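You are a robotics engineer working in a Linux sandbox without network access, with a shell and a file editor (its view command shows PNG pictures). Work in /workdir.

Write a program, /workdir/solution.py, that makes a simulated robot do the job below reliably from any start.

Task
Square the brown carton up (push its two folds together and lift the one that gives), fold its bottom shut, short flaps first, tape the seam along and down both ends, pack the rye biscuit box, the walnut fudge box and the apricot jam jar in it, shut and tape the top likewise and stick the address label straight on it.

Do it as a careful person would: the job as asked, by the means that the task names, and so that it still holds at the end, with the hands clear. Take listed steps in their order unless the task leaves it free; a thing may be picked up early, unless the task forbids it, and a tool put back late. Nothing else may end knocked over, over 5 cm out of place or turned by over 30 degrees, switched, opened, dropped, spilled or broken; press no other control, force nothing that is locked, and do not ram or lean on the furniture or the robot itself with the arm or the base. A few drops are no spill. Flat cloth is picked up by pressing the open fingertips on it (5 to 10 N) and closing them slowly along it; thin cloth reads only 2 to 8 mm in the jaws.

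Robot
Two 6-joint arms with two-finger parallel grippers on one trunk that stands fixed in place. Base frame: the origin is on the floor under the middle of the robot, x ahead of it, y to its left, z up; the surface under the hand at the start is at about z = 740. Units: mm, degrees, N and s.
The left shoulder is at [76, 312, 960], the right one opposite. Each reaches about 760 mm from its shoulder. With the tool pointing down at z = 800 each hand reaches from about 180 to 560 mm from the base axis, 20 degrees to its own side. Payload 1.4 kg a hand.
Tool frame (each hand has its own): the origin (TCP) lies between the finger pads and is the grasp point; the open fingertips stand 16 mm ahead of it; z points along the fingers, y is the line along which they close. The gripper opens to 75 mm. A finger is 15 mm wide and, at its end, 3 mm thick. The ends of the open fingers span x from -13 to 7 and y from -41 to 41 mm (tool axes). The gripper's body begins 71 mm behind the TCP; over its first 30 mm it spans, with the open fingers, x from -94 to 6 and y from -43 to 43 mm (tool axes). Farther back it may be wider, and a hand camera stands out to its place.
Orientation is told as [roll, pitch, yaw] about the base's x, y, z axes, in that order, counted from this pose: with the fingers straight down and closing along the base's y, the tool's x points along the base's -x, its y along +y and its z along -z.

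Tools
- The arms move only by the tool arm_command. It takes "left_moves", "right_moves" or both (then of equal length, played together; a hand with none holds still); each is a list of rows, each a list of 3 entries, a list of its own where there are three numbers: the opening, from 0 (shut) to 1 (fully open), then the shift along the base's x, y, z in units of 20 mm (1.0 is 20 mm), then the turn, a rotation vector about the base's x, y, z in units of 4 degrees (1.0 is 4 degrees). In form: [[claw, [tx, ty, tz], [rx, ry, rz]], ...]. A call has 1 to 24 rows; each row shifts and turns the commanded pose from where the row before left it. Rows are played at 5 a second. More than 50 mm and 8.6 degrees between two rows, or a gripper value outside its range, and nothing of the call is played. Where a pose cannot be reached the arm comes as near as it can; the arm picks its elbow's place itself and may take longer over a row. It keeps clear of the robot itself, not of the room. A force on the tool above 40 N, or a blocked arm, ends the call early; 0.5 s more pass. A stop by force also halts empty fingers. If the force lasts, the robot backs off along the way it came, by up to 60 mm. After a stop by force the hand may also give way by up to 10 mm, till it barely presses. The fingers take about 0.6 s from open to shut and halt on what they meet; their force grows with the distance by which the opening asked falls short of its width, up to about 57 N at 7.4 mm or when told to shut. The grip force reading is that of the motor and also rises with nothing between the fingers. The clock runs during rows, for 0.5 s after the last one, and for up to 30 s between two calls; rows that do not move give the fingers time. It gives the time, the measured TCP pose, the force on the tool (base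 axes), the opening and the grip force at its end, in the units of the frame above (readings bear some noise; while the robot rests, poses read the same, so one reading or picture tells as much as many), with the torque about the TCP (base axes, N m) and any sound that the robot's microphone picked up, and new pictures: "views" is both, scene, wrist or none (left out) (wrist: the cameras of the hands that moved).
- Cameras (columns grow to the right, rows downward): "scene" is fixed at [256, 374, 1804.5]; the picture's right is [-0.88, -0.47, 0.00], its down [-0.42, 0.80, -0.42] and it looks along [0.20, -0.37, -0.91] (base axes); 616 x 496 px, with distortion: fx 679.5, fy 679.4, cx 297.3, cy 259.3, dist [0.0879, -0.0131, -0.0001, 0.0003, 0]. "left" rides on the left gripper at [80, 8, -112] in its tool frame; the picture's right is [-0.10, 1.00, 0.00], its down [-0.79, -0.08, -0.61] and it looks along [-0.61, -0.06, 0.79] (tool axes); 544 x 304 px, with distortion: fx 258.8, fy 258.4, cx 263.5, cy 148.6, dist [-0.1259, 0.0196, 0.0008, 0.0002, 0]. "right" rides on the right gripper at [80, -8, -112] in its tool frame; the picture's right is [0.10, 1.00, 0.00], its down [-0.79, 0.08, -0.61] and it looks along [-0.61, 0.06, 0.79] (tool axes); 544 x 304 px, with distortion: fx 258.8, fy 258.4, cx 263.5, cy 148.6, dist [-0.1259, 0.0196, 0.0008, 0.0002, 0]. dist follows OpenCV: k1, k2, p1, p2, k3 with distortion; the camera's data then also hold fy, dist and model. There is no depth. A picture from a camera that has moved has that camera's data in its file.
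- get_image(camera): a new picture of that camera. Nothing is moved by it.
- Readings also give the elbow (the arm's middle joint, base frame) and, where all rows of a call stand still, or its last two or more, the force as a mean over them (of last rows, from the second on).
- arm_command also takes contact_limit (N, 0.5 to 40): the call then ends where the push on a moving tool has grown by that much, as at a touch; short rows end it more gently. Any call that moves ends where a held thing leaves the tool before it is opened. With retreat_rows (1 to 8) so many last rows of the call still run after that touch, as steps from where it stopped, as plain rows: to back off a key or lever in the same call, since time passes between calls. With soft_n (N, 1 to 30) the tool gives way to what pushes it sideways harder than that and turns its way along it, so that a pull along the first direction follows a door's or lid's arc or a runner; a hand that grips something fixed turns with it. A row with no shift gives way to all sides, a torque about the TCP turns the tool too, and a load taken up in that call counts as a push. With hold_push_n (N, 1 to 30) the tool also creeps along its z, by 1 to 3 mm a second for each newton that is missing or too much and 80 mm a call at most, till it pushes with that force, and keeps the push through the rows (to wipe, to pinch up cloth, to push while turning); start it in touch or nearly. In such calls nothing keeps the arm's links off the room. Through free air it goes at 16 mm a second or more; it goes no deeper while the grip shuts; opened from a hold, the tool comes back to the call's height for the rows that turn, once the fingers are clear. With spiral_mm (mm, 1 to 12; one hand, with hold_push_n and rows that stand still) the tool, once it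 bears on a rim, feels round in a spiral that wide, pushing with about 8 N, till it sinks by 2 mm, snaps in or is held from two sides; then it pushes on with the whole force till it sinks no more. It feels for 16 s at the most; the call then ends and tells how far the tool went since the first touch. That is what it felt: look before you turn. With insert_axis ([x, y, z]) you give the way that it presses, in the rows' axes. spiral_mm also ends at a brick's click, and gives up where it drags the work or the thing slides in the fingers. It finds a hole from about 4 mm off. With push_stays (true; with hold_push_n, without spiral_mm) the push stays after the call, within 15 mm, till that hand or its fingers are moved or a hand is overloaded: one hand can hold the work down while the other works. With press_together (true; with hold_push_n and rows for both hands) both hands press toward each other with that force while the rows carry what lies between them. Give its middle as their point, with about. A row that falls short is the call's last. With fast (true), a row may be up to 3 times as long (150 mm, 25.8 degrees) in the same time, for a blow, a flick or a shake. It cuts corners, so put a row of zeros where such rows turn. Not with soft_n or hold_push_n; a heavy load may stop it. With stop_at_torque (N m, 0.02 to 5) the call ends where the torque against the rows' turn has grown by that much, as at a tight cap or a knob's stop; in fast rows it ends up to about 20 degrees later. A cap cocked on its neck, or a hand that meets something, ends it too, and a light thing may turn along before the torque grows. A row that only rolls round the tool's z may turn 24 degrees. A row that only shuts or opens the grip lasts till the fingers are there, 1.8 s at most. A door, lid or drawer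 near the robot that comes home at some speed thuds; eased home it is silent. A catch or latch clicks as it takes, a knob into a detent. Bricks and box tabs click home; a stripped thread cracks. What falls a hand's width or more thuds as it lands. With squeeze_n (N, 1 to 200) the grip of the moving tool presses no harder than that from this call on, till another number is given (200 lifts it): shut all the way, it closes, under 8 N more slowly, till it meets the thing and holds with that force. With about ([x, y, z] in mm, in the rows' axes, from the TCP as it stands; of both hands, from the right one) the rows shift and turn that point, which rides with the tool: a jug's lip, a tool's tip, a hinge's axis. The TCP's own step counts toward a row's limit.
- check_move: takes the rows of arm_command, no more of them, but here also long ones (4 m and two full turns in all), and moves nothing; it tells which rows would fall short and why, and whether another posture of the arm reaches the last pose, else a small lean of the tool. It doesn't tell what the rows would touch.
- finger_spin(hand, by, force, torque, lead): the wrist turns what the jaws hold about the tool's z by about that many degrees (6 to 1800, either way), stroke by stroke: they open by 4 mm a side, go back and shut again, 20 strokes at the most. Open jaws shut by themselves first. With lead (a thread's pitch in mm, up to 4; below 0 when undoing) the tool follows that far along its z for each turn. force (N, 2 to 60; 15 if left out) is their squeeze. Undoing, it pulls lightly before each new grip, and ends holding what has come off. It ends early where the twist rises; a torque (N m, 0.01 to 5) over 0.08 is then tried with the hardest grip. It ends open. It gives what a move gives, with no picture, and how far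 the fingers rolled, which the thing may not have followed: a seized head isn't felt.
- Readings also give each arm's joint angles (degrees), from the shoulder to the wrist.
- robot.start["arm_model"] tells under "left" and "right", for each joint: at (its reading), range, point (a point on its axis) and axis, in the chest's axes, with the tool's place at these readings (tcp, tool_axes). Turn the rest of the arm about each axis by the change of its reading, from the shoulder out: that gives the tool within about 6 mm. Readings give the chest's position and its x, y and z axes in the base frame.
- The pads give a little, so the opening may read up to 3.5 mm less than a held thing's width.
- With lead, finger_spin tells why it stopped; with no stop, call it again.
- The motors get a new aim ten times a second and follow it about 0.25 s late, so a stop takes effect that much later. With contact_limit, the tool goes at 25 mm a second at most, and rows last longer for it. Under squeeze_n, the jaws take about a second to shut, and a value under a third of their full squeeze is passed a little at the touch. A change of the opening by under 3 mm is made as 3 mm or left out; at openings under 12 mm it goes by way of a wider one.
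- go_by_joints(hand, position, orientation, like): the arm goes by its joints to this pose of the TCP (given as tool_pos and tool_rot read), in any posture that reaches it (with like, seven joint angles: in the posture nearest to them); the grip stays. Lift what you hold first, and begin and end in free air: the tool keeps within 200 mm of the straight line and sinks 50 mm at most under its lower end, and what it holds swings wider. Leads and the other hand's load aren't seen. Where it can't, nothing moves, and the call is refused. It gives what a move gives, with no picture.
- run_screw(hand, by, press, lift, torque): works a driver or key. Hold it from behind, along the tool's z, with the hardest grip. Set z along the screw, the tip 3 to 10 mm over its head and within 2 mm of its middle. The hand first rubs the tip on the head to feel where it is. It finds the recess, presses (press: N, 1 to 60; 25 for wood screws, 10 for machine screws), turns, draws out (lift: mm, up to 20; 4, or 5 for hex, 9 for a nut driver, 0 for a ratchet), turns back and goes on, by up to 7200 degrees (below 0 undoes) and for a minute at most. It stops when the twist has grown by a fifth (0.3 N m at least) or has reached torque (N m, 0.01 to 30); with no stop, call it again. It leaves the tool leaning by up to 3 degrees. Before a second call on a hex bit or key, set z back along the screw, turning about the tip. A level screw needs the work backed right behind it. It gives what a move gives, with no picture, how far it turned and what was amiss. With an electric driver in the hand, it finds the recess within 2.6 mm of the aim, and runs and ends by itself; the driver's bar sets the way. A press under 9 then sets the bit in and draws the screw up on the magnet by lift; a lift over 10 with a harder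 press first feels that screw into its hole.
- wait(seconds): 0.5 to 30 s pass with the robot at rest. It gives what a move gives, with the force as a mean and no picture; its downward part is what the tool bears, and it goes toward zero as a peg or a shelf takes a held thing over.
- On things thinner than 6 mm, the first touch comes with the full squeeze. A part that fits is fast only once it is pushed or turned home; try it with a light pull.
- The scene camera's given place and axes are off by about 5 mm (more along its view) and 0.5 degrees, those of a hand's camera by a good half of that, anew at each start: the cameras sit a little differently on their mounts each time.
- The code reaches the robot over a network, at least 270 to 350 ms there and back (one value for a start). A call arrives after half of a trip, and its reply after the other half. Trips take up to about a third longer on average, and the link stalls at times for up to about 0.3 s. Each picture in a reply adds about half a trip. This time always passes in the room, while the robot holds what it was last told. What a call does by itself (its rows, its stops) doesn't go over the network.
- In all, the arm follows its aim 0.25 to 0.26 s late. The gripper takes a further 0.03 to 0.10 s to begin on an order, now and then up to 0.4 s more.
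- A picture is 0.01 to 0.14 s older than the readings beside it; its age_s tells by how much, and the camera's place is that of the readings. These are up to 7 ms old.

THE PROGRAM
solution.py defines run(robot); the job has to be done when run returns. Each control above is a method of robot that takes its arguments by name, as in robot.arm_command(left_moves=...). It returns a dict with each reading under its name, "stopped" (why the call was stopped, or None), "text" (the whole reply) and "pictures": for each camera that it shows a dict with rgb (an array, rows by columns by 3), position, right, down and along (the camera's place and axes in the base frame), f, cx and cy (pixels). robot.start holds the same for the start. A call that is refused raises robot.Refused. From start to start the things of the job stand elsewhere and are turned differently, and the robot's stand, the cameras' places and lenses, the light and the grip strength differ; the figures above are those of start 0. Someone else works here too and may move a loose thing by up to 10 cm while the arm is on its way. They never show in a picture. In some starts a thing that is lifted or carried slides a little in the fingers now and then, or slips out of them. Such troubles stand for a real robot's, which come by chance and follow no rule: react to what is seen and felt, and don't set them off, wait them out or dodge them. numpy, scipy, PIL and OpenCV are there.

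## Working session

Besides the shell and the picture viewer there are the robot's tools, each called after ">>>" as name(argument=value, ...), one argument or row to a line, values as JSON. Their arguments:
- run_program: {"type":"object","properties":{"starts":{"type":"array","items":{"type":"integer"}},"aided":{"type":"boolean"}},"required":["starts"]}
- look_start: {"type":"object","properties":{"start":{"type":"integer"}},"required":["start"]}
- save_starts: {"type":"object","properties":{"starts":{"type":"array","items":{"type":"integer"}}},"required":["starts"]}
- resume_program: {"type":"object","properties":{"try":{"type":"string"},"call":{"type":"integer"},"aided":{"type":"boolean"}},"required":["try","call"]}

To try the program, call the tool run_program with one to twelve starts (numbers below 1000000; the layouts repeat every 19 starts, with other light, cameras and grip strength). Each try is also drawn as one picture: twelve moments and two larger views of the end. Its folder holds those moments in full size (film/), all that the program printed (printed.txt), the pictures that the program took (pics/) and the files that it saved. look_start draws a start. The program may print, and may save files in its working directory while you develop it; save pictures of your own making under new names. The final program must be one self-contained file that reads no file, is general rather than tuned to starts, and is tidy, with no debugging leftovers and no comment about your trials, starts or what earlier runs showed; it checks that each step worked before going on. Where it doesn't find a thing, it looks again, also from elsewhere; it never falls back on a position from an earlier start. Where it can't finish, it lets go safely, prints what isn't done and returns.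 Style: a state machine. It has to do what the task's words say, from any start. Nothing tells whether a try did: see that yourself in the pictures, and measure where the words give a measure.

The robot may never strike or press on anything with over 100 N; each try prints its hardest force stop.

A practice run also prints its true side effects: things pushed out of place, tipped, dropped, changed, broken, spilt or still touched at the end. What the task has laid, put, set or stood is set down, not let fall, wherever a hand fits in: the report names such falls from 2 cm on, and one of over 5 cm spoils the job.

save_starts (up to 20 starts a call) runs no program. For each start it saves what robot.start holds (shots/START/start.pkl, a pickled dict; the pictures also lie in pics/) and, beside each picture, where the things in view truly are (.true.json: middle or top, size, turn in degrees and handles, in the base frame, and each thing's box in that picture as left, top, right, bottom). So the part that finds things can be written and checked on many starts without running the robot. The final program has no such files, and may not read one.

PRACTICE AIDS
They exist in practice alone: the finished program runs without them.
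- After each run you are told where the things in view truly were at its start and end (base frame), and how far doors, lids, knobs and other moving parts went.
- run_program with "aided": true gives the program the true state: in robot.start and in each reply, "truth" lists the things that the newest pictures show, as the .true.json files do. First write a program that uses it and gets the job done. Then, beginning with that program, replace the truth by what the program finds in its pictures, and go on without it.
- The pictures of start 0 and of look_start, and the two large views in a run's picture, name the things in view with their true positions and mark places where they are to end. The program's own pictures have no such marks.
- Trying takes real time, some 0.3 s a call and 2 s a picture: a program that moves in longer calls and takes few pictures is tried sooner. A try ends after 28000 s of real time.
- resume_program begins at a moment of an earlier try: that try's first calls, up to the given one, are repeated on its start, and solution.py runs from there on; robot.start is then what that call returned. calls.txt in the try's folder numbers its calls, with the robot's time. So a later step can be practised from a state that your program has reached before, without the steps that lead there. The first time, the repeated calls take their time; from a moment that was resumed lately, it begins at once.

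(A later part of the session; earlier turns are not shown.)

>>> run_program(
  starts=[151,162,163,164,165,166,167,168,169,170,171,172],
)

```text
start 151: the program ran to its end; ended at 1942 s after 742 calls; force stops 1, the hardest at 42 N; side effects: none; picture: runs/149_start151/film.png
truly, at the start (base frame, mm): brown carton middle [353.0, 165.0, 742.0], turned -87.0 degrees; rye biscuit box middle [407.0, 386.0, 760.0], turned -98.0 degrees; brown carton inside top [306.0, 162.0, 818.0], turned -87.0 degrees; walnut fudge box middle [280.0, 408.0, 758.0], turned -69.0 degrees; apricot jam jar middle [518.0, 412.0, 765.0], turned -79.0 degrees; address label middle [448.0, -140.0, 815.0], turned -92.0 degrees; brown carton back bottom flap middle [270.0, 10.0, 751.0], turned to 0.0 degrees (shut 90.0, open 0.0); brown carton back wall middle [361.0, 15.0, 751.0], turned to 178.0 degrees (shut 90.0, open 0.0); brown carton front bottom flap middle [262.0, 159.0, 742.0], turned to 0.0 degrees (shut 90.0, open 0.0); brown carton left bottom flap middle [264.0, 185.0, 748.0], turned to 0.0 degrees (shut 90.0, open 0.0); brown carton left wall middle [352.0, 190.0, 748.0], turned to 2.0 degrees (shut 90.0, open 0.0); brown carton back top flap middle [453.0, 20.0, 751.0], turned to 0.0 degrees (shut 90.0, open 0.0); brown carton front top flap middle [444.0, 170.0, 742.0], turned to 0.0 degrees (shut 90.0, open 0.0); brown carton left top flap middle [439.0, 195.0, 748.0], turned to 0.0 degrees (shut 90.0, open 0.0); label feeder middle [478.0, -141.0, 777.0], turned -92.0 degrees; parcel leaflet middle [673.0, 76.0, 873.0], turned -95.0 degrees
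truly, at the end (base frame, mm): brown carton middle [388.0, -16.0, 795.0], turned 148.0 degrees; address label middle [408.0, 13.0, 850.0], turned -122.0 degrees; red tape gun middle [472.0, -347.0, 769.0], turned -14.0 degrees; label feeder middle [488.0, -168.0, 777.0], turned -79.0 degrees
truly, parts that move: brown carton back bottom flap turns from 90 (shut) to 0 (open) degrees: 0 at the start, -42.5 to 91.2 on the way, 90 at the end; brown carton back wall turns from 90 (shut) to 0 (open) degrees: 178 at the start, 45 to 178 on the way, 90.1 at the end; brown carton front bottom flap turns from 90 (shut) to 0 (open) degrees: 0 at the start, -22.3 to 90.4 on the way, 90 at the end; brown carton left bottom flap turns from 90 (shut) to 0 (open) degrees: 0 at the start, 0 to 130.7 on the way, 89.7 at the end; brown carton left wall turns from 90 (shut) to 0 (open) degrees: 2 at the start, 2 to 135 on the way, 89.9 at the end; brown carton back top flap turns from 90 (shut) to 0 (open) degrees: 0 at the start, -11 to 91 on the way, 90.1 at the end; brown carton front top flap turns from 90 (shut) to 0 (open) degrees: 0 at the start, -11.1 to 90.4 on the way, 90.1 at the end; brown carton left top flap turns from 90 (shut) to 0 (open) degrees: 0 at the start, -3 to 101.7 on the way, 89.8 at the end
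square: stopped in row 3 (left hand): the force on the tool passed its limit at 42 N (the readings are from after the stop); the commanded pose is now the measured one
spread: the top is not where it was
spread: the top is not where it was
pack: stopped in row 7 (left hand): the held thing left the tool; the commanded pose is now the measured one
lay_label: the top is not where it was
The parcel is packed, taped and labelled.

start 162: the program ran to its end; ended at 1240 s after 502 calls; force stops 0; side effects: none; picture: runs/149_start162/film.png
truly, at the start (base frame, mm): brown carton middle [456.0, 53.0, 742.0], turned -81.0 degrees; rye biscuit box middle [533.0, 266.0, 760.0], turned 78.0 degrees; brown carton inside top [410.0, 46.0, 818.0], turned -81.0 degrees; walnut fudge box middle [399.0, 279.0, 758.0], turned 48.0 degrees; apricot jam jar middle [632.0, 267.0, 765.0], turned -95.0 degrees; address label middle [586.0, -248.0, 815.0], turned -77.0 degrees; brown carton back bottom flap middle [389.0, -109.0, 751.0], turned to 0.0 degrees (shut 90.0, open 0.0); brown carton front bottom flap middle [366.0, 39.0, 742.0], turned to 0.0 degrees (shut 90.0, open 0.0); brown carton left bottom flap middle [366.0, 64.0, 748.0], turned to 0.0 degrees (shut 90.0, open 0.0); brown carton back wall middle [479.0, -95.0, 751.0], turned to 178.0 degrees (shut 90.0, open 0.0); brown carton left wall middle [452.0, 78.0, 748.0], turned to 2.0 degrees (shut 90.0, open 0.0); brown carton back top flap middle [570.0, -81.0, 751.0], turned to 0.0 degrees (shut 90.0, open 0.0); brown carton front top flap middle [546.0, 67.0, 742.0], turned to 0.0 degrees (shut 90.0, open 0.0); brown carton left top flap middle [539.0, 92.0, 748.0], turned to 0.0 degrees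 (shut 90.0, open 0.0); label feeder middle [616.0, -241.0, 777.0], turned -77.0 degrees; red tape gun middle [459.0, -447.0, 769.0], turned 2.0 degrees
truly, at the end (base frame, mm): brown carton middle [381.0, -44.0, 795.0], turned 147.0 degrees; address label middle [406.0, -16.0, 850.0], turned -123.0 degrees; red tape gun middle [456.0, -451.0, 769.0], turned 4.0 degrees
truly, parts that move: brown carton back bottom flap turns from 90 (shut) to 0 (open) degrees: 0 at the start, -33.7 to 91 on the way, 90 at the end; brown carton front bottom flap turns from 90 (shut) to 0 (open) degrees: 0 at the start, -22.3 to 90.4 on the way, 90 at the end; brown carton left bottom flap turns from 90 (shut) to 0 (open) degrees: 0 at the start, 0 to 107.3 on the way, 89.7 at the end; brown carton back wall turns from 90 (shut) to 0 (open) degrees: 178 at the start, 45 to 178 on the way, 90.3 at the end; brown carton left wall turns from 90 (shut) to 0 (open) degrees: 2 at the start, 2 to 135 on the way, 89.7 at the end; brown carton back top flap turns from 90 (shut) to 0 (open) degrees: 0 at the start, -10.3 to 91 on the way, 90.1 at the end; brown carton front top flap turns from 90 (shut) to 0 (open) degrees: 0 at the start, -10.9 to 90.4 on the way, 90.1 at the end; brown carton left top flap turns from 90 (shut) to 0 (open) degrees: 0 at the start, -2 to 102.2 on the way, 89.8 at the end
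The parcel is packed, taped and labelled.

start 163: the program ran to its end; ended at 1263 s after 526 calls; force stops 0; side effects: none; picture: runs/149_start163/film.png
truly, at the start (base frame, mm): brown carton middle [400.0, 132.0, 742.0], turned -108.0 degrees; rye biscuit box middle [400.0, 340.0, 760.0], turned -90.0 degrees; brown carton inside top [355.0, 147.0, 818.0], turned -108.0 degrees; walnut fudge box middle [268.0, 397.0, 758.0], turned -117.0 degrees; apricot jam jar middle [495.0, 330.0, 765.0], turned -90.0 degrees; address label middle [485.0, -220.0, 815.0], turned -90.0 degrees; brown carton back bottom flap middle [267.0, 17.0, 751.0], turned to 0.0 degrees (shut 90.0, open 0.0); brown carton right bottom flap middle [263.0, -8.0, 744.0], turned to -0.0 degrees (shut 90.0, open 0.0); brown carton back wall middle [354.0, -10.0, 751.0], turned to 178.0 degrees (shut 90.0, open 0.0); brown carton back top flap middle [441.0, -38.0, 751.0], turned to 0.0 degrees (shut 90.0, open 0.0); brown carton front bottom flap middle [313.0, 160.0, 742.0], turned to 0.0 degrees (shut 90.0, open 0.0); brown carton left bottom flap middle [324.0, 183.0, 748.0], turned to 0.0 degrees (shut 90.0, open 0.0); brown carton left wall middle [407.0, 156.0, 748.0], turned to 2.0 degrees (shut 90.0, open 0.0); brown carton front top flap middle [487.0, 105.0, 742.0], turned to 0.0 degrees (shut 90.0, open 0.0); brown carton left top flap middle [491.0, 130.0, 748.0], turned to 0.0 degrees (shut 90.0, open 0.0); label feeder middle [515.0, -220.0, 777.0], turned -90.0 degrees
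truly, at the end (base frame, mm): brown carton middle [405.0, -28.0, 795.0], turned 147.0 degrees; address label middle [429.0, -2.0, 850.0], turned -122.0 degrees; red tape gun middle [394.0, -355.0, 769.0], turned 0.0 degrees; label feeder middle [514.0, -220.0, 777.0], turned -90.0 degrees
truly, parts that move: brown carton back bottom flap turns from 90 (shut) to 0 (open) degrees: 0 at the start, -44.6 to 90.8 on the way, 90.1 at the end; brown carton right bottom flap turns from 90 (shut) to 0 (open) degrees: -0 at the start, -0.1 to 101.8 on the way, 89.7 at the end; brown carton back wall turns from 90 (shut) to 0 (open) degrees: 178 at the start, 45 to 178 on the way, 90.2 at the end; brown carton back top flap turns from 90 (shut) to 0 (open) degrees: 0 at the start, -10.3 to 90.8 on the way, 90 at the end; brown carton front bottom flap turns from 90 (shut) to 0 (open) degrees: 0 at the start, -24 to 90.4 on the way, 90 at the end; brown carton left bottom flap turns from 90 (shut) to 0 (open) degrees: 0 at the start, 0 to 116.7 on the way, 89.7 at the end; brown carton left wall turns from 90 (shut) to 0 (open) degrees: 2 at the start, 2 to 135 on the way, 89.8 at the end; brown carton front top flap turns from 90 (shut) to 0 (open) degrees: 0 at the start, -11.7 to 90.4 on the way, 90.1 at the end
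The parcel is packed, taped and labelled.

start 164: the program ran to its end; ended at 792 s after 339 calls; force stops 0; side effects: none; picture: runs/149_start164/film.png
truly, at the start (base frame, mm): brown carton middle [476.0, 146.0, 742.0], turned -64.0 degrees; rye biscuit box middle [523.0, 358.0, 760.0], turned -103.0 degrees; brown carton inside top [433.0, 125.0, 818.0], turned -64.0 degrees; walnut fudge box middle [378.0, 365.0, 758.0], turned -123.0 degrees; apricot jam jar middle [616.0, 320.0, 765.0], turned -95.0 degrees; address label middle [549.0, -178.0, 815.0], turned -116.0 degrees; brown carton back bottom flap middle [460.0, -29.0, 751.0], turned to 0.0 degrees (shut 90.0, open 0.0); brown carton front bottom flap middle [394.0, 106.0, 742.0], turned to 0.0 degrees (shut 90.0, open 0.0); brown carton left bottom flap middle [386.0, 130.0, 748.0], turned to 0.0 degrees (shut 90.0, open 0.0); brown carton left wall middle [464.0, 169.0, 748.0], turned to 2.0 degrees (shut 90.0, open 0.0); brown carton back wall middle [542.0, 11.0, 751.0], turned to 178.0 degrees (shut 90.0, open 0.0); brown carton left top flap middle [543.0, 207.0, 748.0], turned to 0.0 degrees (shut 90.0, open 0.0); label feeder middle [577.0, -191.0, 777.0], turned -116.0 degrees; brown carton front top flap middle [558.0, 186.0, 742.0], turned to 0.0 degrees (shut 90.0, open 0.0); brown carton back top flap middle [624.0, 52.0, 751.0], turned to 0.0 degrees (shut 90.0, open 0.0)
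truly, at the end (base frame, mm): rye biscuit box middle [604.0, 457.0, 760.0], turned -78.0 degrees; brown carton inside top [451.0, 30.0, 748.0], turned 149.0 degrees; walnut fudge box middle [378.0, 365.0, 758.0], turned -123.0 degrees; apricot jam jar middle [616.0, 320.0, 765.0], turned -95.0 degrees; address label middle [549.0, -178.0, 815.0], turned -116.0 degrees; red tape gun middle [493.0, -405.0, 769.0], turned 48.0 degrees; brown carton right top flap middle [363.0, 82.0, 882.0], turned to 0.2 degrees (shut 90.0, open 0.0)
truly, parts that move: brown carton back bottom flap turns from 90 (shut) to 0 (open) degrees: 0 at the start, -36.2 to 90.8 on the way, 90 at the end; brown carton front bottom flap turns from 90 (shut) to 0 (open) degrees: 0 at the start, -9.5 to 90.4 on the way, 90.1 at the end; brown carton left bottom flap turns from 90 (shut) to 0 (open) degrees: 0 at the start, 0 to 127.1 on the way, 89.8 at the end; brown carton left wall turns from 90 (shut) to 0 (open) degrees: 2 at the start, 2 to 135 on the way, 89 at the end; brown carton back wall turns from 90 (shut) to 0 (open) degrees: 178 at the start, 45 to 178 on the way, 91 at the end; brown carton left top flap turns from 90 (shut) to 0 (open) degrees: 0 at the start, 0 to 5.9 on the way, 1 at the end; brown carton front top flap turns from 90 (shut) to 0 (open) degrees: 0 at the start, -10.8 to 6.4 on the way, -10.8 at the end; brown carton back top flap turns from 90 (shut) to 0 (open) degrees: 0 at the start, -11 to 10.6 on the way, -11 at the end
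pick_goods: the rye biscuit box is not where it was
pick_goods: the left arm cannot reach its place
pick_goods: the left arm cannot reach its place
pick_goods: the left arm cannot reach its place
pick_goods: the left arm cannot reach its place
Not done: pack the rye biscuit box; pack the walnut fudge box; pack the apricot jam jar; fold and tape the top; put the tape gun back; stick the label on

start 165: the program ran to its end; ended at 1521 s after 612 calls; force stops 1, the hardest at 46 N; side effects: none; picture: runs/149_start165/film.png
truly, at the start (base frame, mm): rye biscuit box middle [400.0, 317.0, 760.0], turned -94.0 degrees; brown carton inside top [346.0, 68.0, 818.0], turned -117.0 degrees; walnut fudge box middle [278.0, 333.0, 758.0], turned 22.0 degrees; apricot jam jar middle [496.0, 276.0, 765.0], turned -70.0 degrees; address label middle [491.0, -251.0, 815.0], turned -92.0 degrees; brown carton left bottom flap middle [321.0, 109.0, 748.0], turned to 0.0 degrees (shut 90.0, open 0.0); brown carton back bottom flap middle [239.0, -46.0, 751.0], turned to 0.0 degrees (shut 90.0, open 0.0); brown carton back wall middle [320.0, -87.0, 751.0], turned to 178.0 degrees (shut 90.0, open 0.0); brown carton front bottom flap middle [306.0, 88.0, 742.0], turned to 0.0 degrees (shut 90.0, open 0.0); brown carton right bottom flap middle [231.0, -70.0, 744.0], turned to -0.0 degrees (shut 90.0, open 0.0); brown carton right wall middle [309.0, -109.0, 744.0], turned to 2.0 degrees (shut 90.0, open 0.0); brown carton left wall middle [399.0, 70.0, 748.0], turned to 2.0 degrees (shut 90.0, open 0.0); brown carton back top flap middle [402.0, -128.0, 751.0], turned to 0.0 degrees (shut 90.0, open 0.0); brown carton right top flap middle [387.0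, -148.0, 744.0], turned to -0.0 degrees (shut 90.0, open 0.0); brown carton left top flap middle [477.0, 31.0, 748.0], turned to 0.0 degrees (shut 90.0, open 0.0); brown carton front top flap middle [469.0, 6.0, 742.0], turned to 0.0 degrees (shut 90.0, open 0.0)
truly, at the end (base frame, mm): brown carton middle [400.0, -50.0, 795.0], turned 146.0 degrees; address label middle [422.0, -21.0, 850.0], turned -124.0 degrees; red tape gun middle [375.0, -441.0, 769.0], turned -6.0 degrees
truly, parts that move: brown carton left bottom flap turns from 90 (shut) to 0 (open) degrees: 0 at the start, 0 to 128 on the way, 89.7 at the end; brown carton back bottom flap turns from 90 (shut) to 0 (open) degrees: 0 at the start, -41.4 to 90.9 on the way, 90 at the end; brown carton back wall turns from 90 (shut) to 0 (open) degrees: 178 at the start, 45 to 178 on the way, 89.2 at the end; brown carton front bottom flap turns from 90 (shut) to 0 (open) degrees: 0 at the start, -22.6 to 90.4 on the way, 90 at the end; brown carton right bottom flap turns from 90 (shut) to 0 (open) degrees: -0 at the start, -0 to 106.5 on the way, 89.8 at the end; brown carton right wall turns from 90 (shut) to 0 (open) degrees: 2 at the start, 2 to 135 on the way, 90.8 at the end; brown carton left wall turns from 90 (shut) to 0 (open) degrees: 2 at the start, 2 to 135 on the way, 90.8 at the end; brown carton back top flap turns from 90 (shut) to 0 (open) degrees: 0 at the start, -19.7 to 91 on the way, 90 at the end
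fold_long: stopped in row 13 (left hand): the force on the tool passed its limit at 46 N (the readings are from after the stop); the commanded pose is now the measured one
The parcel is packed, taped and labelled.

start 166: the program ran to its end; ended at 1325 s after 557 calls; force stops 0; side effects: none; picture: runs/149_start166/film.png
truly, at the start (base frame, mm): brown carton middle [344.0, 84.0, 742.0], turned -83.0 degrees; rye biscuit box middle [333.0, 250.0, 760.0], turned -179.0 degrees; brown carton inside top [297.0, 78.0, 818.0], turned -83.0 degrees; walnut fudge box middle [223.0, 294.0, 758.0], turned -80.0 degrees; apricot jam jar middle [456.0, 313.0, 765.0], turned -113.0 degrees; address label middle [401.0, -246.0, 815.0], turned -86.0 degrees; brown carton back bottom flap middle [271.0, -76.0, 751.0], turned to 0.0 degrees (shut 90.0, open 0.0); brown carton back wall middle [362.0, -65.0, 751.0], turned to 178.0 degrees (shut 90.0, open 0.0); brown carton front bottom flap middle [253.0, 73.0, 742.0], turned to 0.0 degrees (shut 90.0, open 0.0); brown carton left bottom flap middle [254.0, 98.0, 748.0], turned to 0.0 degrees (shut 90.0, open 0.0); brown carton left wall middle [341.0, 109.0, 748.0], turned to 2.0 degrees (shut 90.0, open 0.0); brown carton back top flap middle [453.0, -54.0, 751.0], turned to 0.0 degrees (shut 90.0, open 0.0); brown carton front top flap middle [435.0, 95.0, 742.0], turned to 0.0 degrees (shut 90.0, open 0.0); brown carton left top flap middle [428.0, 119.0, 748.0], turned to 0.0 degrees (shut 90.0, open 0.0); label feeder middle [431.0, -244.0, 777.0], turned -86.0 degrees; parcel leaflet middle [669.0, -6.0, 873.0], turned -94.0 degrees
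truly, at the end (base frame, mm): brown carton middle [366.0, -65.0, 795.0], turned 141.0 degrees; address label middle [391.0, -40.0, 850.0], turned -128.0 degrees; red tape gun middle [368.0, -416.0, 769.0], turned -8.0 degrees; label feeder middle [431.0, -244.0, 777.0], turned -87.0 degrees
truly, parts that move: brown carton back bottom flap turns from 90 (shut) to 0 (open) degrees: 0 at the start, -22.5 to 90.9 on the way, 90 at the end; brown carton back wall turns from 90 (shut) to 0 (open) degrees: 178 at the start, 45 to 178 on the way, 90.5 at the end; brown carton front bottom flap turns from 90 (shut) to 0 (open) degrees: 0 at the start, -23.3 to 90.4 on the way, 90 at the end; brown carton left bottom flap turns from 90 (shut) to 0 (open) degrees: 0 at the start, 0 to 109 on the way, 89.7 at the end; brown carton left wall turns from 90 (shut) to 0 (open) degrees: 2 at the start, 2 to 135 on the way, 89.5 at the end; brown carton back top flap turns from 90 (shut) to 0 (open) degrees: 0 at the start, -10.1 to 90.9 on the way, 90 at the end; brown carton front top flap turns from 90 (shut) to 0 (open) degrees: 0 at the start, -10.3 to 90.4 on the way, 90.1 at the end; brown carton left top flap turns from 90 (shut) to 0 (open) degrees: 0 at the start, -2.5 to 99 on the way, 89.8 at the end
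The parcel is packed, taped and labelled.

start 167: the program ran to its end; ended at 1356 s after 566 calls; force stops 0; side effects: none; picture: runs/149_start167/film.png
truly, at the start (base frame, mm): rye biscuit box middle [504.0, 308.0, 760.0], turned -102.0 degrees; brown carton inside top [447.0, 91.0, 818.0], turned -120.0 degrees; walnut fudge box middle [378.0, 300.0, 758.0], turned 173.0 degrees; apricot jam jar middle [596.0, 356.0, 765.0], turned -113.0 degrees; address label middle [534.0, -203.0, 815.0], turned -93.0 degrees; brown carton back bottom flap middle [334.0, -17.0, 751.0], turned to 0.0 degrees (shut 90.0, open 0.0); brown carton right bottom flap middle [325.0, -41.0, 744.0], turned to -0.0 degrees (shut 90.0, open 0.0); brown carton back wall middle [413.0, -63.0, 751.0], turned to 178.0 degrees (shut 90.0, open 0.0); brown carton front bottom flap middle [408.0, 113.0, 742.0], turned to 0.0 degrees (shut 90.0, open 0.0); brown carton left bottom flap middle [424.0, 133.0, 748.0], turned to 0.0 degrees (shut 90.0, open 0.0); brown carton back top flap middle [492.0, -108.0, 751.0], turned to 0.0 degrees (shut 90.0, open 0.0); brown carton left wall middle [500.0, 89.0, 748.0], turned to 2.0 degrees (shut 90.0, open 0.0); brown carton front top flap middle [567.0, 22.0, 742.0], turned to 0.0 degrees (shut 90.0, open 0.0); brown carton left top flap middle [576.0, 46.0, 748.0], turned to 0.0 degrees (shut 90.0, open 0.0); label feeder middle [564.0, -205.0, 777.0], turned -93.0 degrees
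truly, at the end (base frame, mm): brown carton middle [396.0, -53.0, 795.0], turned 142.0 degrees; address label middle [421.0, -29.0, 850.0], turned -129.0 degrees; red tape gun middle [538.0, -383.0, 769.0], turned 5.0 degrees
truly, parts that move: brown carton back bottom flap turns from 90 (shut) to 0 (open) degrees: 0 at the start, -41.1 to 90.8 on the way, 90 at the end; brown carton right bottom flap turns from 90 (shut) to 0 (open) degrees: -0 at the start, -0 to 103.7 on the way, 89.7 at the end; brown carton back wall turns from 90 (shut) to 0 (open) degrees: 178 at the start, 45 to 178 on the way, 90.9 at the end; brown carton front bottom flap turns from 90 (shut) to 0 (open) degrees: 0 at the start, -23.3 to 90.4 on the way, 90 at the end; brown carton left bottom flap turns from 90 (shut) to 0 (open) degrees: 0 at the start, 0 to 116.1 on the way, 89.7 at the end; brown carton back top flap turns from 90 (shut) to 0 (open) degrees: 0 at the start, -10.6 to 90.8 on the way, 90 at the end; brown carton left wall turns from 90 (shut) to 0 (open) degrees: 2 at the start, 2 to 135 on the way, 89.1 at the end; brown carton front top flap turns from 90 (shut) to 0 (open) degrees: 0 at the start, -9.4 to 90.4 on the way, 90.1 at the end
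The parcel is packed, taped and labelled.

start 168: the program ran to its end; ended at 1556 s after 635 calls; force stops 0; side effects: none; picture: runs/149_start168/film.png
truly, at the start (base frame, mm): brown carton middle [361.0, 63.0, 742.0], turned -112.0 degrees; rye biscuit box middle [381.0, 315.0, 760.0], turned -87.0 degrees; brown carton inside top [318.0, 81.0, 818.0], turned -112.0 degrees; walnut fudge box middle [277.0, 370.0, 758.0], turned 43.0 degrees; apricot jam jar middle [477.0, 348.0, 765.0], turned -60.0 degrees; address label middle [448.0, -188.0, 815.0], turned -97.0 degrees; brown carton back bottom flap middle [221.0, -42.0, 751.0], turned to 0.0 degrees (shut 90.0, open 0.0); brown carton back wall middle [306.0, -76.0, 751.0], turned to 178.0 degrees (shut 90.0, open 0.0); brown carton front bottom flap middle [277.0, 97.0, 742.0], turned to 0.0 degrees (shut 90.0, open 0.0); brown carton back top flap middle [391.0, -110.0, 751.0], turned to 0.0 degrees (shut 90.0, open 0.0); brown carton left bottom flap middle [290.0, 119.0, 748.0], turned to 0.0 degrees (shut 90.0, open 0.0); brown carton left wall middle [371.0, 86.0, 748.0], turned to 2.0 degrees (shut 90.0, open 0.0); brown carton front top flap middle [446.0, 29.0, 742.0], turned to 0.0 degrees (shut 90.0, open 0.0); brown carton left top flap middle [452.0, 54.0, 748.0], turned to 0.0 degrees (shut 90.0, open 0.0); label feeder middle [478.0, -192.0, 777.0], turned -97.0 degrees
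truly, at the end (base frame, mm): brown carton middle [401.0, -39.0, 795.0], turned 143.0 degrees; address label middle [425.0, -11.0, 850.0], turned -128.0 degrees; red tape gun middle [455.0, -399.0, 769.0], turned 10.0 degrees; label feeder middle [478.0, -192.0, 777.0], turned -97.0 degrees
truly, parts that move: brown carton back bottom flap turns from 90 (shut) to 0 (open) degrees: 0 at the start, -21.6 to 90.7 on the way, 90 at the end; brown carton back wall turns from 90 (shut) to 0 (open) degrees: 178 at the start, 45 to 178 on the way, 91.4 at the end; brown carton front bottom flap turns from 90 (shut) to 0 (open) degrees: 0 at the start, -21.7 to 90.4 on the way, 90 at the end; brown carton back top flap turns from 90 (shut) to 0 (open) degrees: 0 at the start, -11.1 to 90.8 on the way, 90 at the end; brown carton left bottom flap turns from 90 (shut) to 0 (open) degrees: 0 at the start, 0 to 121.5 on the way, 89.7 at the end; brown carton left wall turns from 90 (shut) to 0 (open) degrees: 2 at the start, 2 to 135 on the way, 88.6 at the end; brown carton front top flap turns from 90 (shut) to 0 (open) degrees: 0 at the start, -11.9 to 90.4 on the way, 90 at the end; brown carton left top flap turns from 90 (shut) to 0 (open) degrees: 0 at the start, -2 to 100.3 on the way, 89.7 at the end
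pack: the top is not where it was
pack: the top is not where it was
The parcel is packed, taped and labelled.

start 169: the program ran to its end; ended at 1330 s after 572 calls; force stops 0; side effects: none; picture: runs/149_start169/film.png
truly, at the start (base frame, mm): brown carton middle [405.0, 118.0, 742.0], turned -121.0 degrees; rye biscuit box middle [431.0, 424.0, 760.0], turned -55.0 degrees; brown carton inside top [365.0, 142.0, 818.0], turned -121.0 degrees; walnut fudge box middle [281.0, 378.0, 758.0], turned 2.0 degrees; apricot jam jar middle [532.0, 348.0, 765.0], turned -98.0 degrees; address label middle [481.0, -161.0, 815.0], turned -89.0 degrees; brown carton back bottom flap middle [250.0, 36.0, 751.0], turned to 0.0 degrees (shut 90.0, open 0.0); brown carton back wall middle [328.0, -11.0, 751.0], turned to 178.0 degrees (shut 90.0, open 0.0); brown carton back top flap middle [407.0, -58.0, 751.0], turned to 0.0 degrees (shut 90.0, open 0.0); brown carton front bottom flap middle [327.0, 165.0, 742.0], turned to 0.0 degrees (shut 90.0, open 0.0); brown carton left bottom flap middle [343.0, 184.0, 748.0], turned to 0.0 degrees (shut 90.0, open 0.0); brown carton left wall middle [418.0, 139.0, 748.0], turned to 2.0 degrees (shut 90.0, open 0.0); brown carton front top flap middle [483.0, 71.0, 742.0], turned to 0.0 degrees (shut 90.0, open 0.0); brown carton left top flap middle [493.0, 95.0, 748.0], turned to 0.0 degrees (shut 90.0, open 0.0); label feeder middle [512.0, -160.0, 777.0], turned -89.0 degrees; red tape gun middle [418.0, -348.0, 769.0], turned -13.0 degrees
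truly, at the end (base frame, mm): brown carton middle [403.0, -25.0, 795.0], turned 148.0 degrees; address label middle [428.0, 3.0, 850.0], turned -122.0 degrees; red tape gun middle [418.0, -351.0, 769.0], turned -12.0 degrees
truly, parts that move: brown carton back bottom flap turns from 90 (shut) to 0 (open) degrees: 0 at the start, -43.8 to 90.9 on the way, 90 at the end; brown carton back wall turns from 90 (shut) to 0 (open) degrees: 178 at the start, 45 to 178 on the way, 90.1 at the end; brown carton back top flap turns from 90 (shut) to 0 (open) degrees: 0 at the start, -9.7 to 90.9 on the way, 90.1 at the end; brown carton front bottom flap turns from 90 (shut) to 0 (open) degrees: 0 at the start, -21.9 to 90.4 on the way, 90 at the end; brown carton left bottom flap turns from 90 (shut) to 0 (open) degrees: 0 at the start, 0 to 117.8 on the way, 89.7 at the end; brown carton left wall turns from 90 (shut) to 0 (open) degrees: 2 at the start, 2 to 135 on the way, 89.9 at the end; brown carton front top flap turns from 90 (shut) to 0 (open) degrees: 0 at the start, -10.4 to 90.4 on the way, 90.1 at the end; brown carton left top flap turns from 90 (shut) to 0 (open) degrees: 0 at the start, -4.1 to 100.7 on the way, 89.8 at the end
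pick_goods: stopped in row 6 (left hand): the held thing left the tool; the commanded pose is now the measured one
The parcel is packed, taped and labelled.

start 170: the program ran to its end; ended at 1339 s after 533 calls; force stops 0; side effects: none; picture: runs/149_start170/film.png
truly, at the start (base frame, mm): brown carton middle [353.0, 165.0, 742.0], turned -87.0 degrees; rye biscuit box middle [407.0, 386.0, 760.0], turned -98.0 degrees; brown carton inside top [306.0, 162.0, 818.0], turned -87.0 degrees; walnut fudge box middle [280.0, 408.0, 758.0], turned -69.0 degrees; apricot jam jar middle [518.0, 412.0, 765.0], turned -79.0 degrees; address label middle [448.0, -140.0, 815.0], turned -92.0 degrees; brown carton back bottom flap middle [270.0, 10.0, 751.0], turned to 0.0 degrees (shut 90.0, open 0.0); brown carton back wall middle [361.0, 15.0, 751.0], turned to 178.0 degrees (shut 90.0, open 0.0); brown carton front bottom flap middle [262.0, 159.0, 742.0], turned to 0.0 degrees (shut 90.0, open 0.0); brown carton back top flap middle [453.0, 20.0, 751.0], turned to 0.0 degrees (shut 90.0, open 0.0); brown carton left bottom flap middle [264.0, 185.0, 748.0], turned to 0.0 degrees (shut 90.0, open 0.0); brown carton left wall middle [352.0, 190.0, 748.0], turned to 2.0 degrees (shut 90.0, open 0.0); label feeder middle [478.0, -141.0, 777.0], turned -92.0 degrees; brown carton front top flap middle [444.0, 170.0, 742.0], turned to 0.0 degrees (shut 90.0, open 0.0); brown carton left top flap middle [439.0, 195.0, 748.0], turned to 0.0 degrees (shut 90.0, open 0.0); parcel leaflet middle [673.0, 76.0, 873.0], turned -95.0 degrees
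truly, at the end (base frame, mm): brown carton middle [364.0, 15.0, 795.0], turned 138.0 degrees; address label middle [390.0, 39.0, 851.0], turned -132.0 degrees; red tape gun middle [474.0, -348.0, 769.0], turned -16.0 degrees
truly, parts that move: brown carton back bottom flap turns from 90 (shut) to 0 (open) degrees: 0 at the start, -21.4 to 90.9 on the way, 90 at the end; brown carton back wall turns from 90 (shut) to 0 (open) degrees: 178 at the start, 45 to 178 on the way, 90.9 at the end; brown carton front bottom flap turns from 90 (shut) to 0 (open) degrees: 0 at the start, -24.7 to 90.4 on the way, 90 at the end; brown carton back top flap turns from 90 (shut) to 0 (open) degrees: 0 at the start, -10.4 to 90.8 on the way, 90.1 at the end; brown carton left bottom flap turns from 90 (shut) to 0 (open) degrees: 0 at the start, 0 to 126.6 on the way, 89.7 at the end; brown carton left wall turns from 90 (shut) to 0 (open) degrees: 2 at the start, 2 to 135 on the way, 89.1 at the end; brown carton front top flap turns from 90 (shut) to 0 (open) degrees: 0 at the start, -11 to 90.4 on the way, 90.2 at the end; brown carton left top flap turns from 90 (shut) to 0 (open) degrees: 0 at the start, -1.8 to 100.9 on the way, 89.8 at the end
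The parcel is packed, taped and labelled.

start 171: the program ran to its end; ended at 1326 s after 538 calls; force stops 0; side effects: none; picture: runs/149_start171/film.png
truly, at the start (base frame, mm): brown carton middle [464.0, -26.0, 742.0], turned -94.0 degrees; rye biscuit box middle [474.0, 175.0, 760.0], turned -97.0 degrees; brown carton inside top [417.0, -23.0, 818.0], turned -94.0 degrees; walnut fudge box middle [352.0, 171.0, 758.0], turned -72.0 degrees; apricot jam jar middle [603.0, 167.0, 765.0], turned -63.0 degrees; address label middle [590.0, -358.0, 815.0], turned -83.0 degrees; brown carton back bottom flap middle [364.0, -169.0, 751.0], turned to 0.0 degrees (shut 90.0, open 0.0); brown carton back wall middle [455.0, -175.0, 751.0], turned to 178.0 degrees (shut 90.0, open 0.0); brown carton front bottom flap middle [373.0, -20.0, 742.0], turned to 0.0 degrees (shut 90.0, open 0.0); brown carton left bottom flap middle [379.0, 5.0, 748.0], turned to 0.0 degrees (shut 90.0, open 0.0); brown carton back top flap middle [546.0, -181.0, 751.0], turned to 0.0 degrees (shut 90.0, open 0.0); brown carton left wall middle [466.0, 0.0, 748.0], turned to 2.0 degrees (shut 90.0, open 0.0); brown carton front top flap middle [555.0, -31.0, 742.0], turned to 0.0 degrees (shut 90.0, open 0.0); brown carton left top flap middle [553.0, -6.0, 748.0], turned to 0.0 degrees (shut 90.0, open 0.0); label feeder middle [621.0, -355.0, 777.0], turned -83.0 degrees; red tape gun middle [463.0, -523.0, 769.0], turned 8.0 degrees
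truly, at the end (base frame, mm): brown carton middle [419.0, -50.0, 795.0], turned 147.0 degrees; address label middle [444.0, -22.0, 850.0], turned -123.0 degrees; red tape gun middle [460.0, -526.0, 769.0], turned 9.0 degrees; label feeder middle [621.0, -355.0, 777.0], turned -83.0 degrees
truly, parts that move: brown carton back bottom flap turns from 90 (shut) to 0 (open) degrees: 0 at the start, -36.1 to 91 on the way, 90.1 at the end; brown carton back wall turns from 90 (shut) to 0 (open) degrees: 178 at the start, 45 to 178 on the way, 90.3 at the end; brown carton front bottom flap turns from 90 (shut) to 0 (open) degrees: 0 at the start, -24 to 90.4 on the way, 90 at the end; brown carton left bottom flap turns from 90 (shut) to 0 (open) degrees: 0 at the start, 0 to 120.8 on the way, 89.7 at the end; brown carton back top flap turns from 90 (shut) to 0 (open) degrees: 0 at the start, -10.8 to 91 on the way, 89.8 at the end; brown carton left wall turns from 90 (shut) to 0 (open) degrees: 2 at the start, 2 to 135 on the way, 89.7 at the end; brown carton front top flap turns from 90 (shut) to 0 (open) degrees: 0 at the start, -11.6 to 90.4 on the way, 89.9 at the end; brown carton left top flap turns from 90 (shut) to 0 (open) degrees: 0 at the start, -3.4 to 102.2 on the way, 89.7 at the end
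The parcel is packed, taped and labelled.

start 172: the program ran to its end; ended at 1438 s after 592 calls; force stops 0; side effects: none; picture: runs/149_start172/film.png
truly, at the start (base frame, mm): brown carton middle [340.0, 103.0, 742.0], turned -119.0 degrees; rye biscuit box middle [361.0, 370.0, 760.0], turned 61.0 degrees; brown carton inside top [299.0, 126.0, 818.0], turned -119.0 degrees; walnut fudge box middle [221.0, 379.0, 758.0], turned -113.0 degrees; apricot jam jar middle [464.0, 309.0, 765.0], turned -80.0 degrees; address label middle [389.0, -215.0, 815.0], turned -92.0 degrees; brown carton back wall middle [267.0, -28.0, 751.0], turned to 178.0 degrees (shut 90.0, open 0.0); brown carton back bottom flap middle [188.0, 16.0, 751.0], turned to 0.0 degrees (shut 90.0, open 0.0); brown carton back top flap middle [347.0, -72.0, 751.0], turned to 0.0 degrees (shut 90.0, open 0.0); brown carton left wall middle [353.0, 125.0, 748.0], turned to 2.0 degrees (shut 90.0, open 0.0); brown carton front bottom flap middle [261.0, 147.0, 742.0], turned to 0.0 degrees (shut 90.0, open 0.0); brown carton left bottom flap middle [276.0, 167.0, 748.0], turned to 0.0 degrees (shut 90.0, open 0.0); brown carton front top flap middle [420.0, 59.0, 742.0], turned to 0.0 degrees (shut 90.0, open 0.0); brown carton left top flap middle [429.0, 82.0, 748.0], turned to 0.0 degrees (shut 90.0, open 0.0); label feeder middle [419.0, -216.0, 777.0], turned -92.0 degrees; parcel leaflet middle [653.0, 90.0, 873.0], turned -90.0 degrees
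truly, at the end (base frame, mm): brown carton middle [360.0, -42.0, 795.0], turned 142.0 degrees; address label middle [390.0, -19.0, 850.0], turned -128.0 degrees; red tape gun middle [323.0, -387.0, 769.0], turned 0.0 degrees; label feeder middle [419.0, -216.0, 777.0], turned -92.0 degrees
truly, parts that move: brown carton back wall turns from 90 (shut) to 0 (open) degrees: 178 at the start, 45 to 178 on the way, 89.5 at the end; brown carton back bottom flap turns from 90 (shut) to 0 (open) degrees: 0 at the start, -31 to 90.9 on the way, 90 at the end; brown carton back top flap turns from 90 (shut) to 0 (open) degrees: 0 at the start, -10.2 to 90.8 on the way, 90.1 at the end; brown carton left wall turns from 90 (shut) to 0 (open) degrees: 2 at the start, 2 to 135 on the way, 90.5 at the end; brown carton front bottom flap turns from 90 (shut) to 0 (open) degrees: 0 at the start, -24.2 to 90.4 on the way, 90 at the end; brown carton left bottom flap turns from 90 (shut) to 0 (open) degrees: 0 at the start, 0 to 123.8 on the way, 89.7 at the end; brown carton front top flap turns from 90 (shut) to 0 (open) degrees: 0 at the start, -10.7 to 90.4 on the way, 90.1 at the end; brown carton left top flap turns from 90 (shut) to 0 (open) degrees: 0 at the start, -2.7 to 100.2 on the way, 89.8 at the end
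The parcel is packed, taped and labelled.
```

```bash
cd /workdir; cmp solution.py v/sol_149.py && echo same; wc -l solution.py src/*; ls runs | tail -15; ls runs/149_start164 runs/149_start164/film; cat runs/149_start164/printed.txt
```

```text
same
  2653 solution.py
   488 src/a_arms.py
   548 src/b_eyes.py
   300 src/c_poses.py
  1315 src/d_job.py
  5304 total
146_start161
147_start161
148_start161
149_start151
149_start162
149_start163
149_start164
149_start165
149_start166
149_start167
149_start168
149_start169
149_start170
149_start171
149_start172
runs/149_start164:
calls.txt
film
film.png
pics
printed.txt
solution.py

runs/149_start164/film:
00_0s.png
01_53s.png
02_129s.png
03_188s.png
04_277s.png
05_358s.png
06_494s.png
07_592s.png
08_667s.png
09_718s.png
10_762s.png
11_792s.png
pick_goods: the rye biscuit box is not where it was
pick_goods: the left arm cannot reach its place
pick_goods: the left arm cannot reach its place
pick_goods: the left arm cannot reach its place
pick_goods: the left arm cannot reach its place
Not done: pack the rye biscuit box; pack the walnut fudge box; pack the apricot jam jar; fold and tape the top; put the tape gun back; stick the label on
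```

View /workdir/runs/149_start164/film.png

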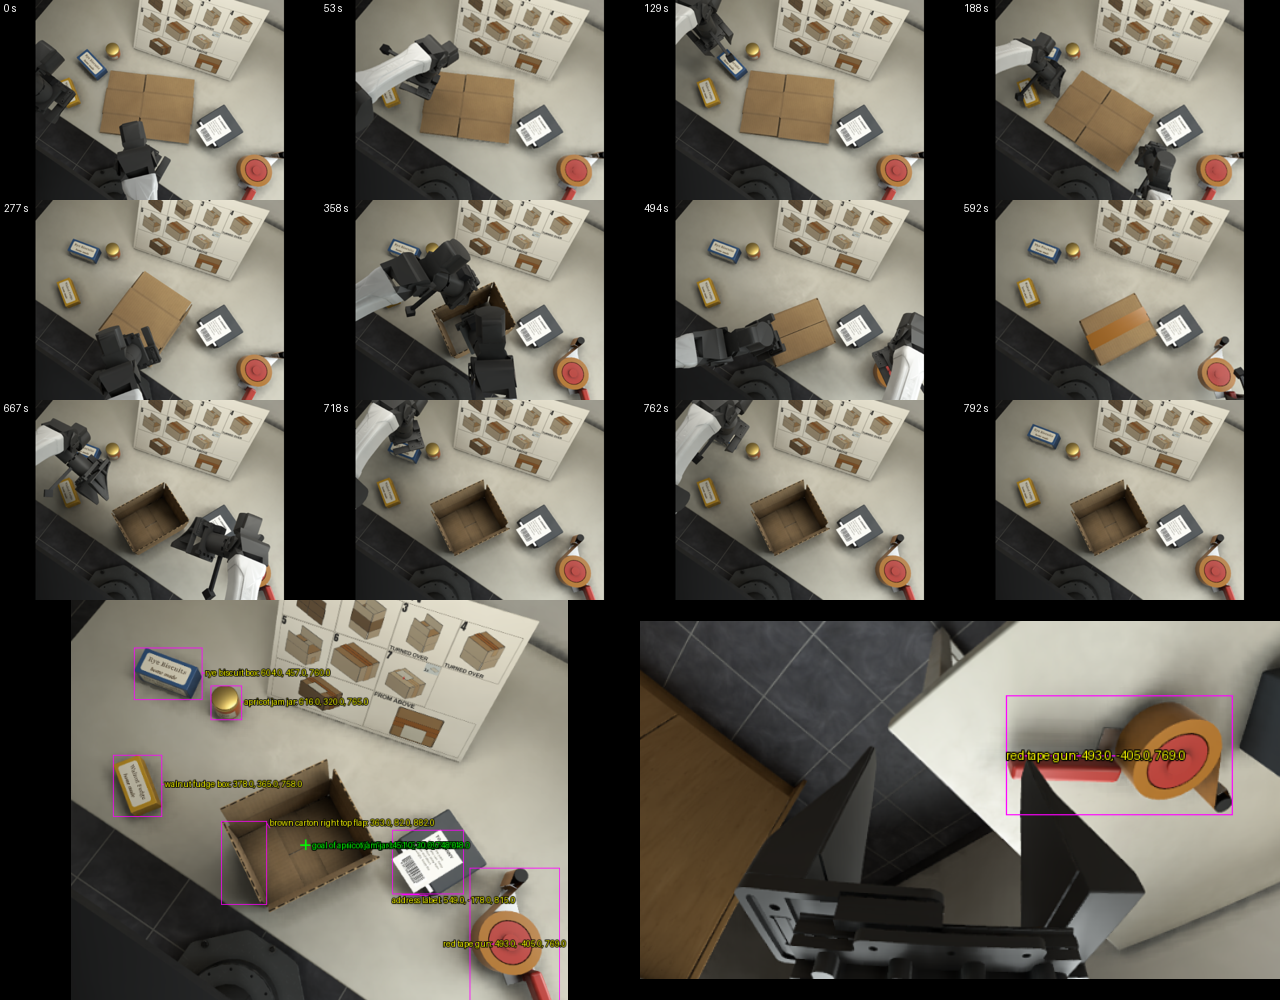

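View /workdir/runs/149_start170/film.png

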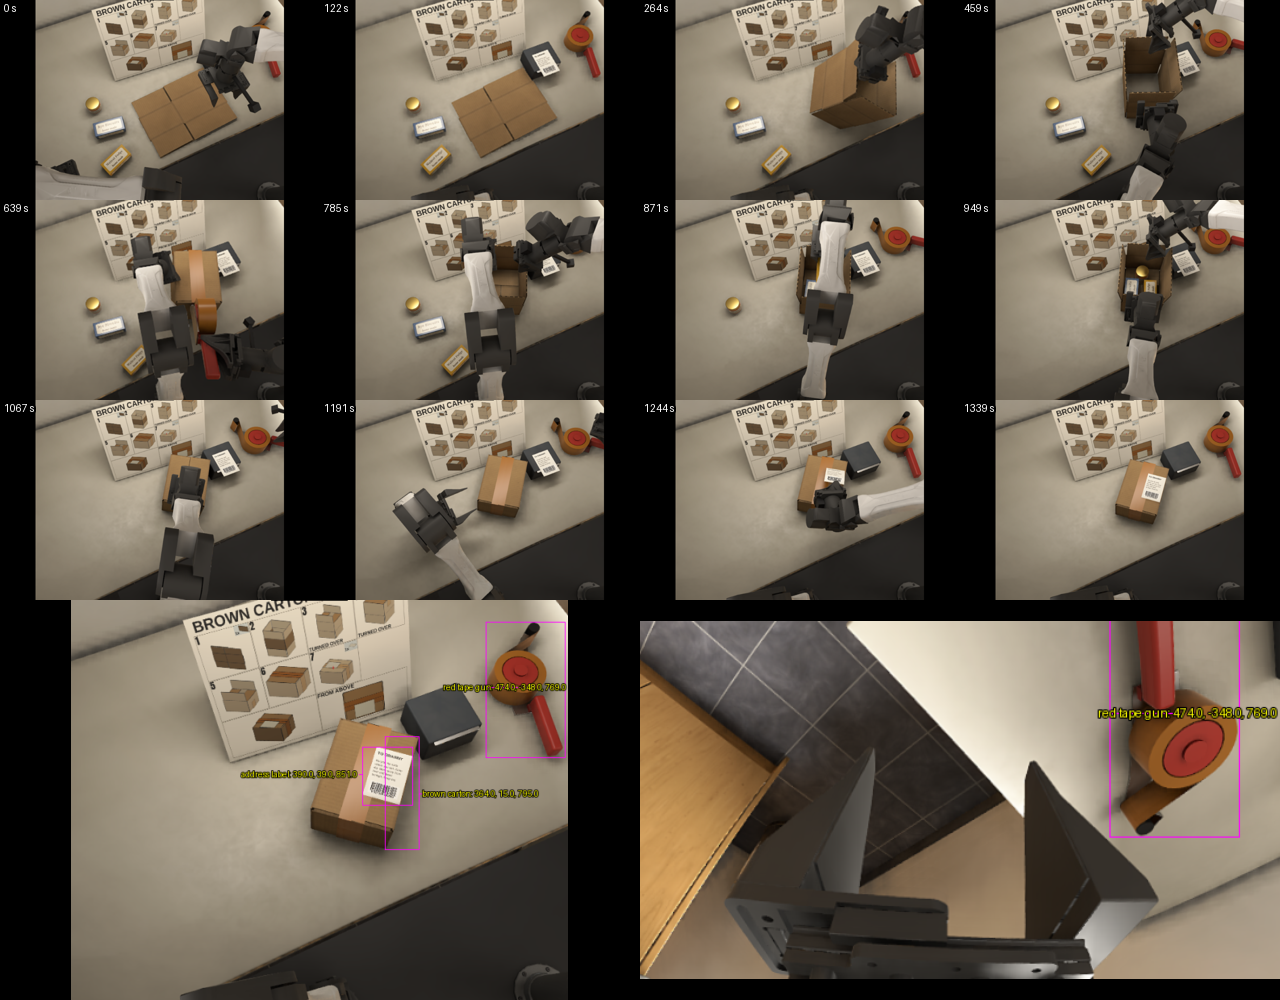

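```bash
cd /workdir; grep -n "def " src/d_job.py
```

```text
51:    def __init__(self, robot):
61:    def run(self):
66:    def step(self):
77:    def tick(self, task):
82:    def travel(self, hand, pose, *but, **options):
85:    def choose_park(self, hand):
93:    def park(self, *hands):
98:    def viewpoint(self, hand, eye, target, wrist=0, grip=1):
111:    def view_from(self, hand, eye, target, wrist=0):
117:    def look(self, name, spread, views):
144:    def check_there(self, name, *hands):
157:    def tell_carton(self, guesses, views):
180:    def shots(self, *cameras):
183:    def look_for(self, name):
195:    def look_at_flat(self, spread):
199:    def table_edge(self):
202:    def rim(self):
207:    def learn_from(self, view):
220:    def search_view(self, view):
231:    def missing(self):
234:    def survey(self):
264:    def stance(self, steps, alongs=(-10, -25, -38, 5, 20, 35), pitches=(0, 10, 20, 30, 40, -10, -20), leans=(30,)):
268:        def merit(along, hand, pitch, lean):
272:        def best_tilt(along, hand):
281:    def squeezing_stance(self, place, **options):
282:        def steps(*stance):
288:    def sliding_room(self, place, shift):
300:    def later_room(self, place):
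303:    def roomier_place(self, place):
307:        def clear(x, y, yaw):
312:        def merit(goal):
330:    def clear_goods(self, poses, blocks):
334:            def spare(place, name=name):
341:    def make_room(self):
375:    def feel_table(self, sleeve):
390:    def fold_gives(self, sleeve, heights):
394:        def misses(poses):
397:        def span():
400:        def span_after(*steps):
426:    def square(self):
460:    def overbend(self):
465:        def plan(shift):
466:            def steps(*stance):
503:    def work_steps(self, rim):
517:    def choose_place(self, end):
521:        def spare(place):
536:    def stand_up(self):
577:    def view_carton(self, spread):
588:    def is_askew(self, least):
592:    def place_carton(self):
612:    def draw_carton(self):
624:    def true_up(self):
644:    def set_flaps(self, *angles):
647:    def spread(self):
661:    def fold_short(self):
696:    def look_at_carton(self, spread):
701:    def fold_long(self):
734:    def refold(self):
745:    def hold_flaps(self):
758:    def gun_room(self, places):
764:        def merit(pitch):
771:    def choose_rest(self, home):
775:        def merit(place):
786:    def grip_gun(self, pose_at):
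799:    def lay_gun(self, place):
813:    def turn_gun(self):
819:    def return_gun(self):
830:    def fetch_gun(self):
841:    def look_at_roller(self):
849:        def tape_at(lengths, widths):
860:    def tape(self):
864:        def along(steps, shares=(0, .7, 0), **options):
870:        def unroll(*stretches, **options):
902:    def set_gun_down(self):
915:    def put_gun_down(self):
919:    def regrip_gun(self):
928:    def check_seam(self):
946:    def swing_over(self, start, end, height):
959:    def turning_place(self):
964:        def merit(shift):
972:    def leave_upright(self, rim):
978:    def turn_over(self):
989:    def set_upright(self):
1001:    def goods_stance(self, name, places, leans=(0,)):
1005:        def merit(swing, lean):
1013:    def grip_goods(self, name, *stance):
1031:    def check_held(self, name):
1035:    def shift_goods(self, name, spare):
1040:        def merit(shift):
1057:    def lies_inside(self, name):
1067:    def next_goods(self):
1070:    def pick_goods(self):
1091:    def pack(self):
1112:    def set_goods_down(self):
1121:    def put_goods_back(self):
1128:    def packed(self, name):
1135:    def shows_paper(self, view, spots):
1139:    def label_over_flap(self, view):
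1143:    def take_label(self):
1174:    def lay_label(self):
1218:    def press_label(self):
1239:    def find_label(self):
1251:    def draw_back(self, hand):
1267:    def recover(self):
1274:    def find_carton(self):
1306:    def stop(self):
```

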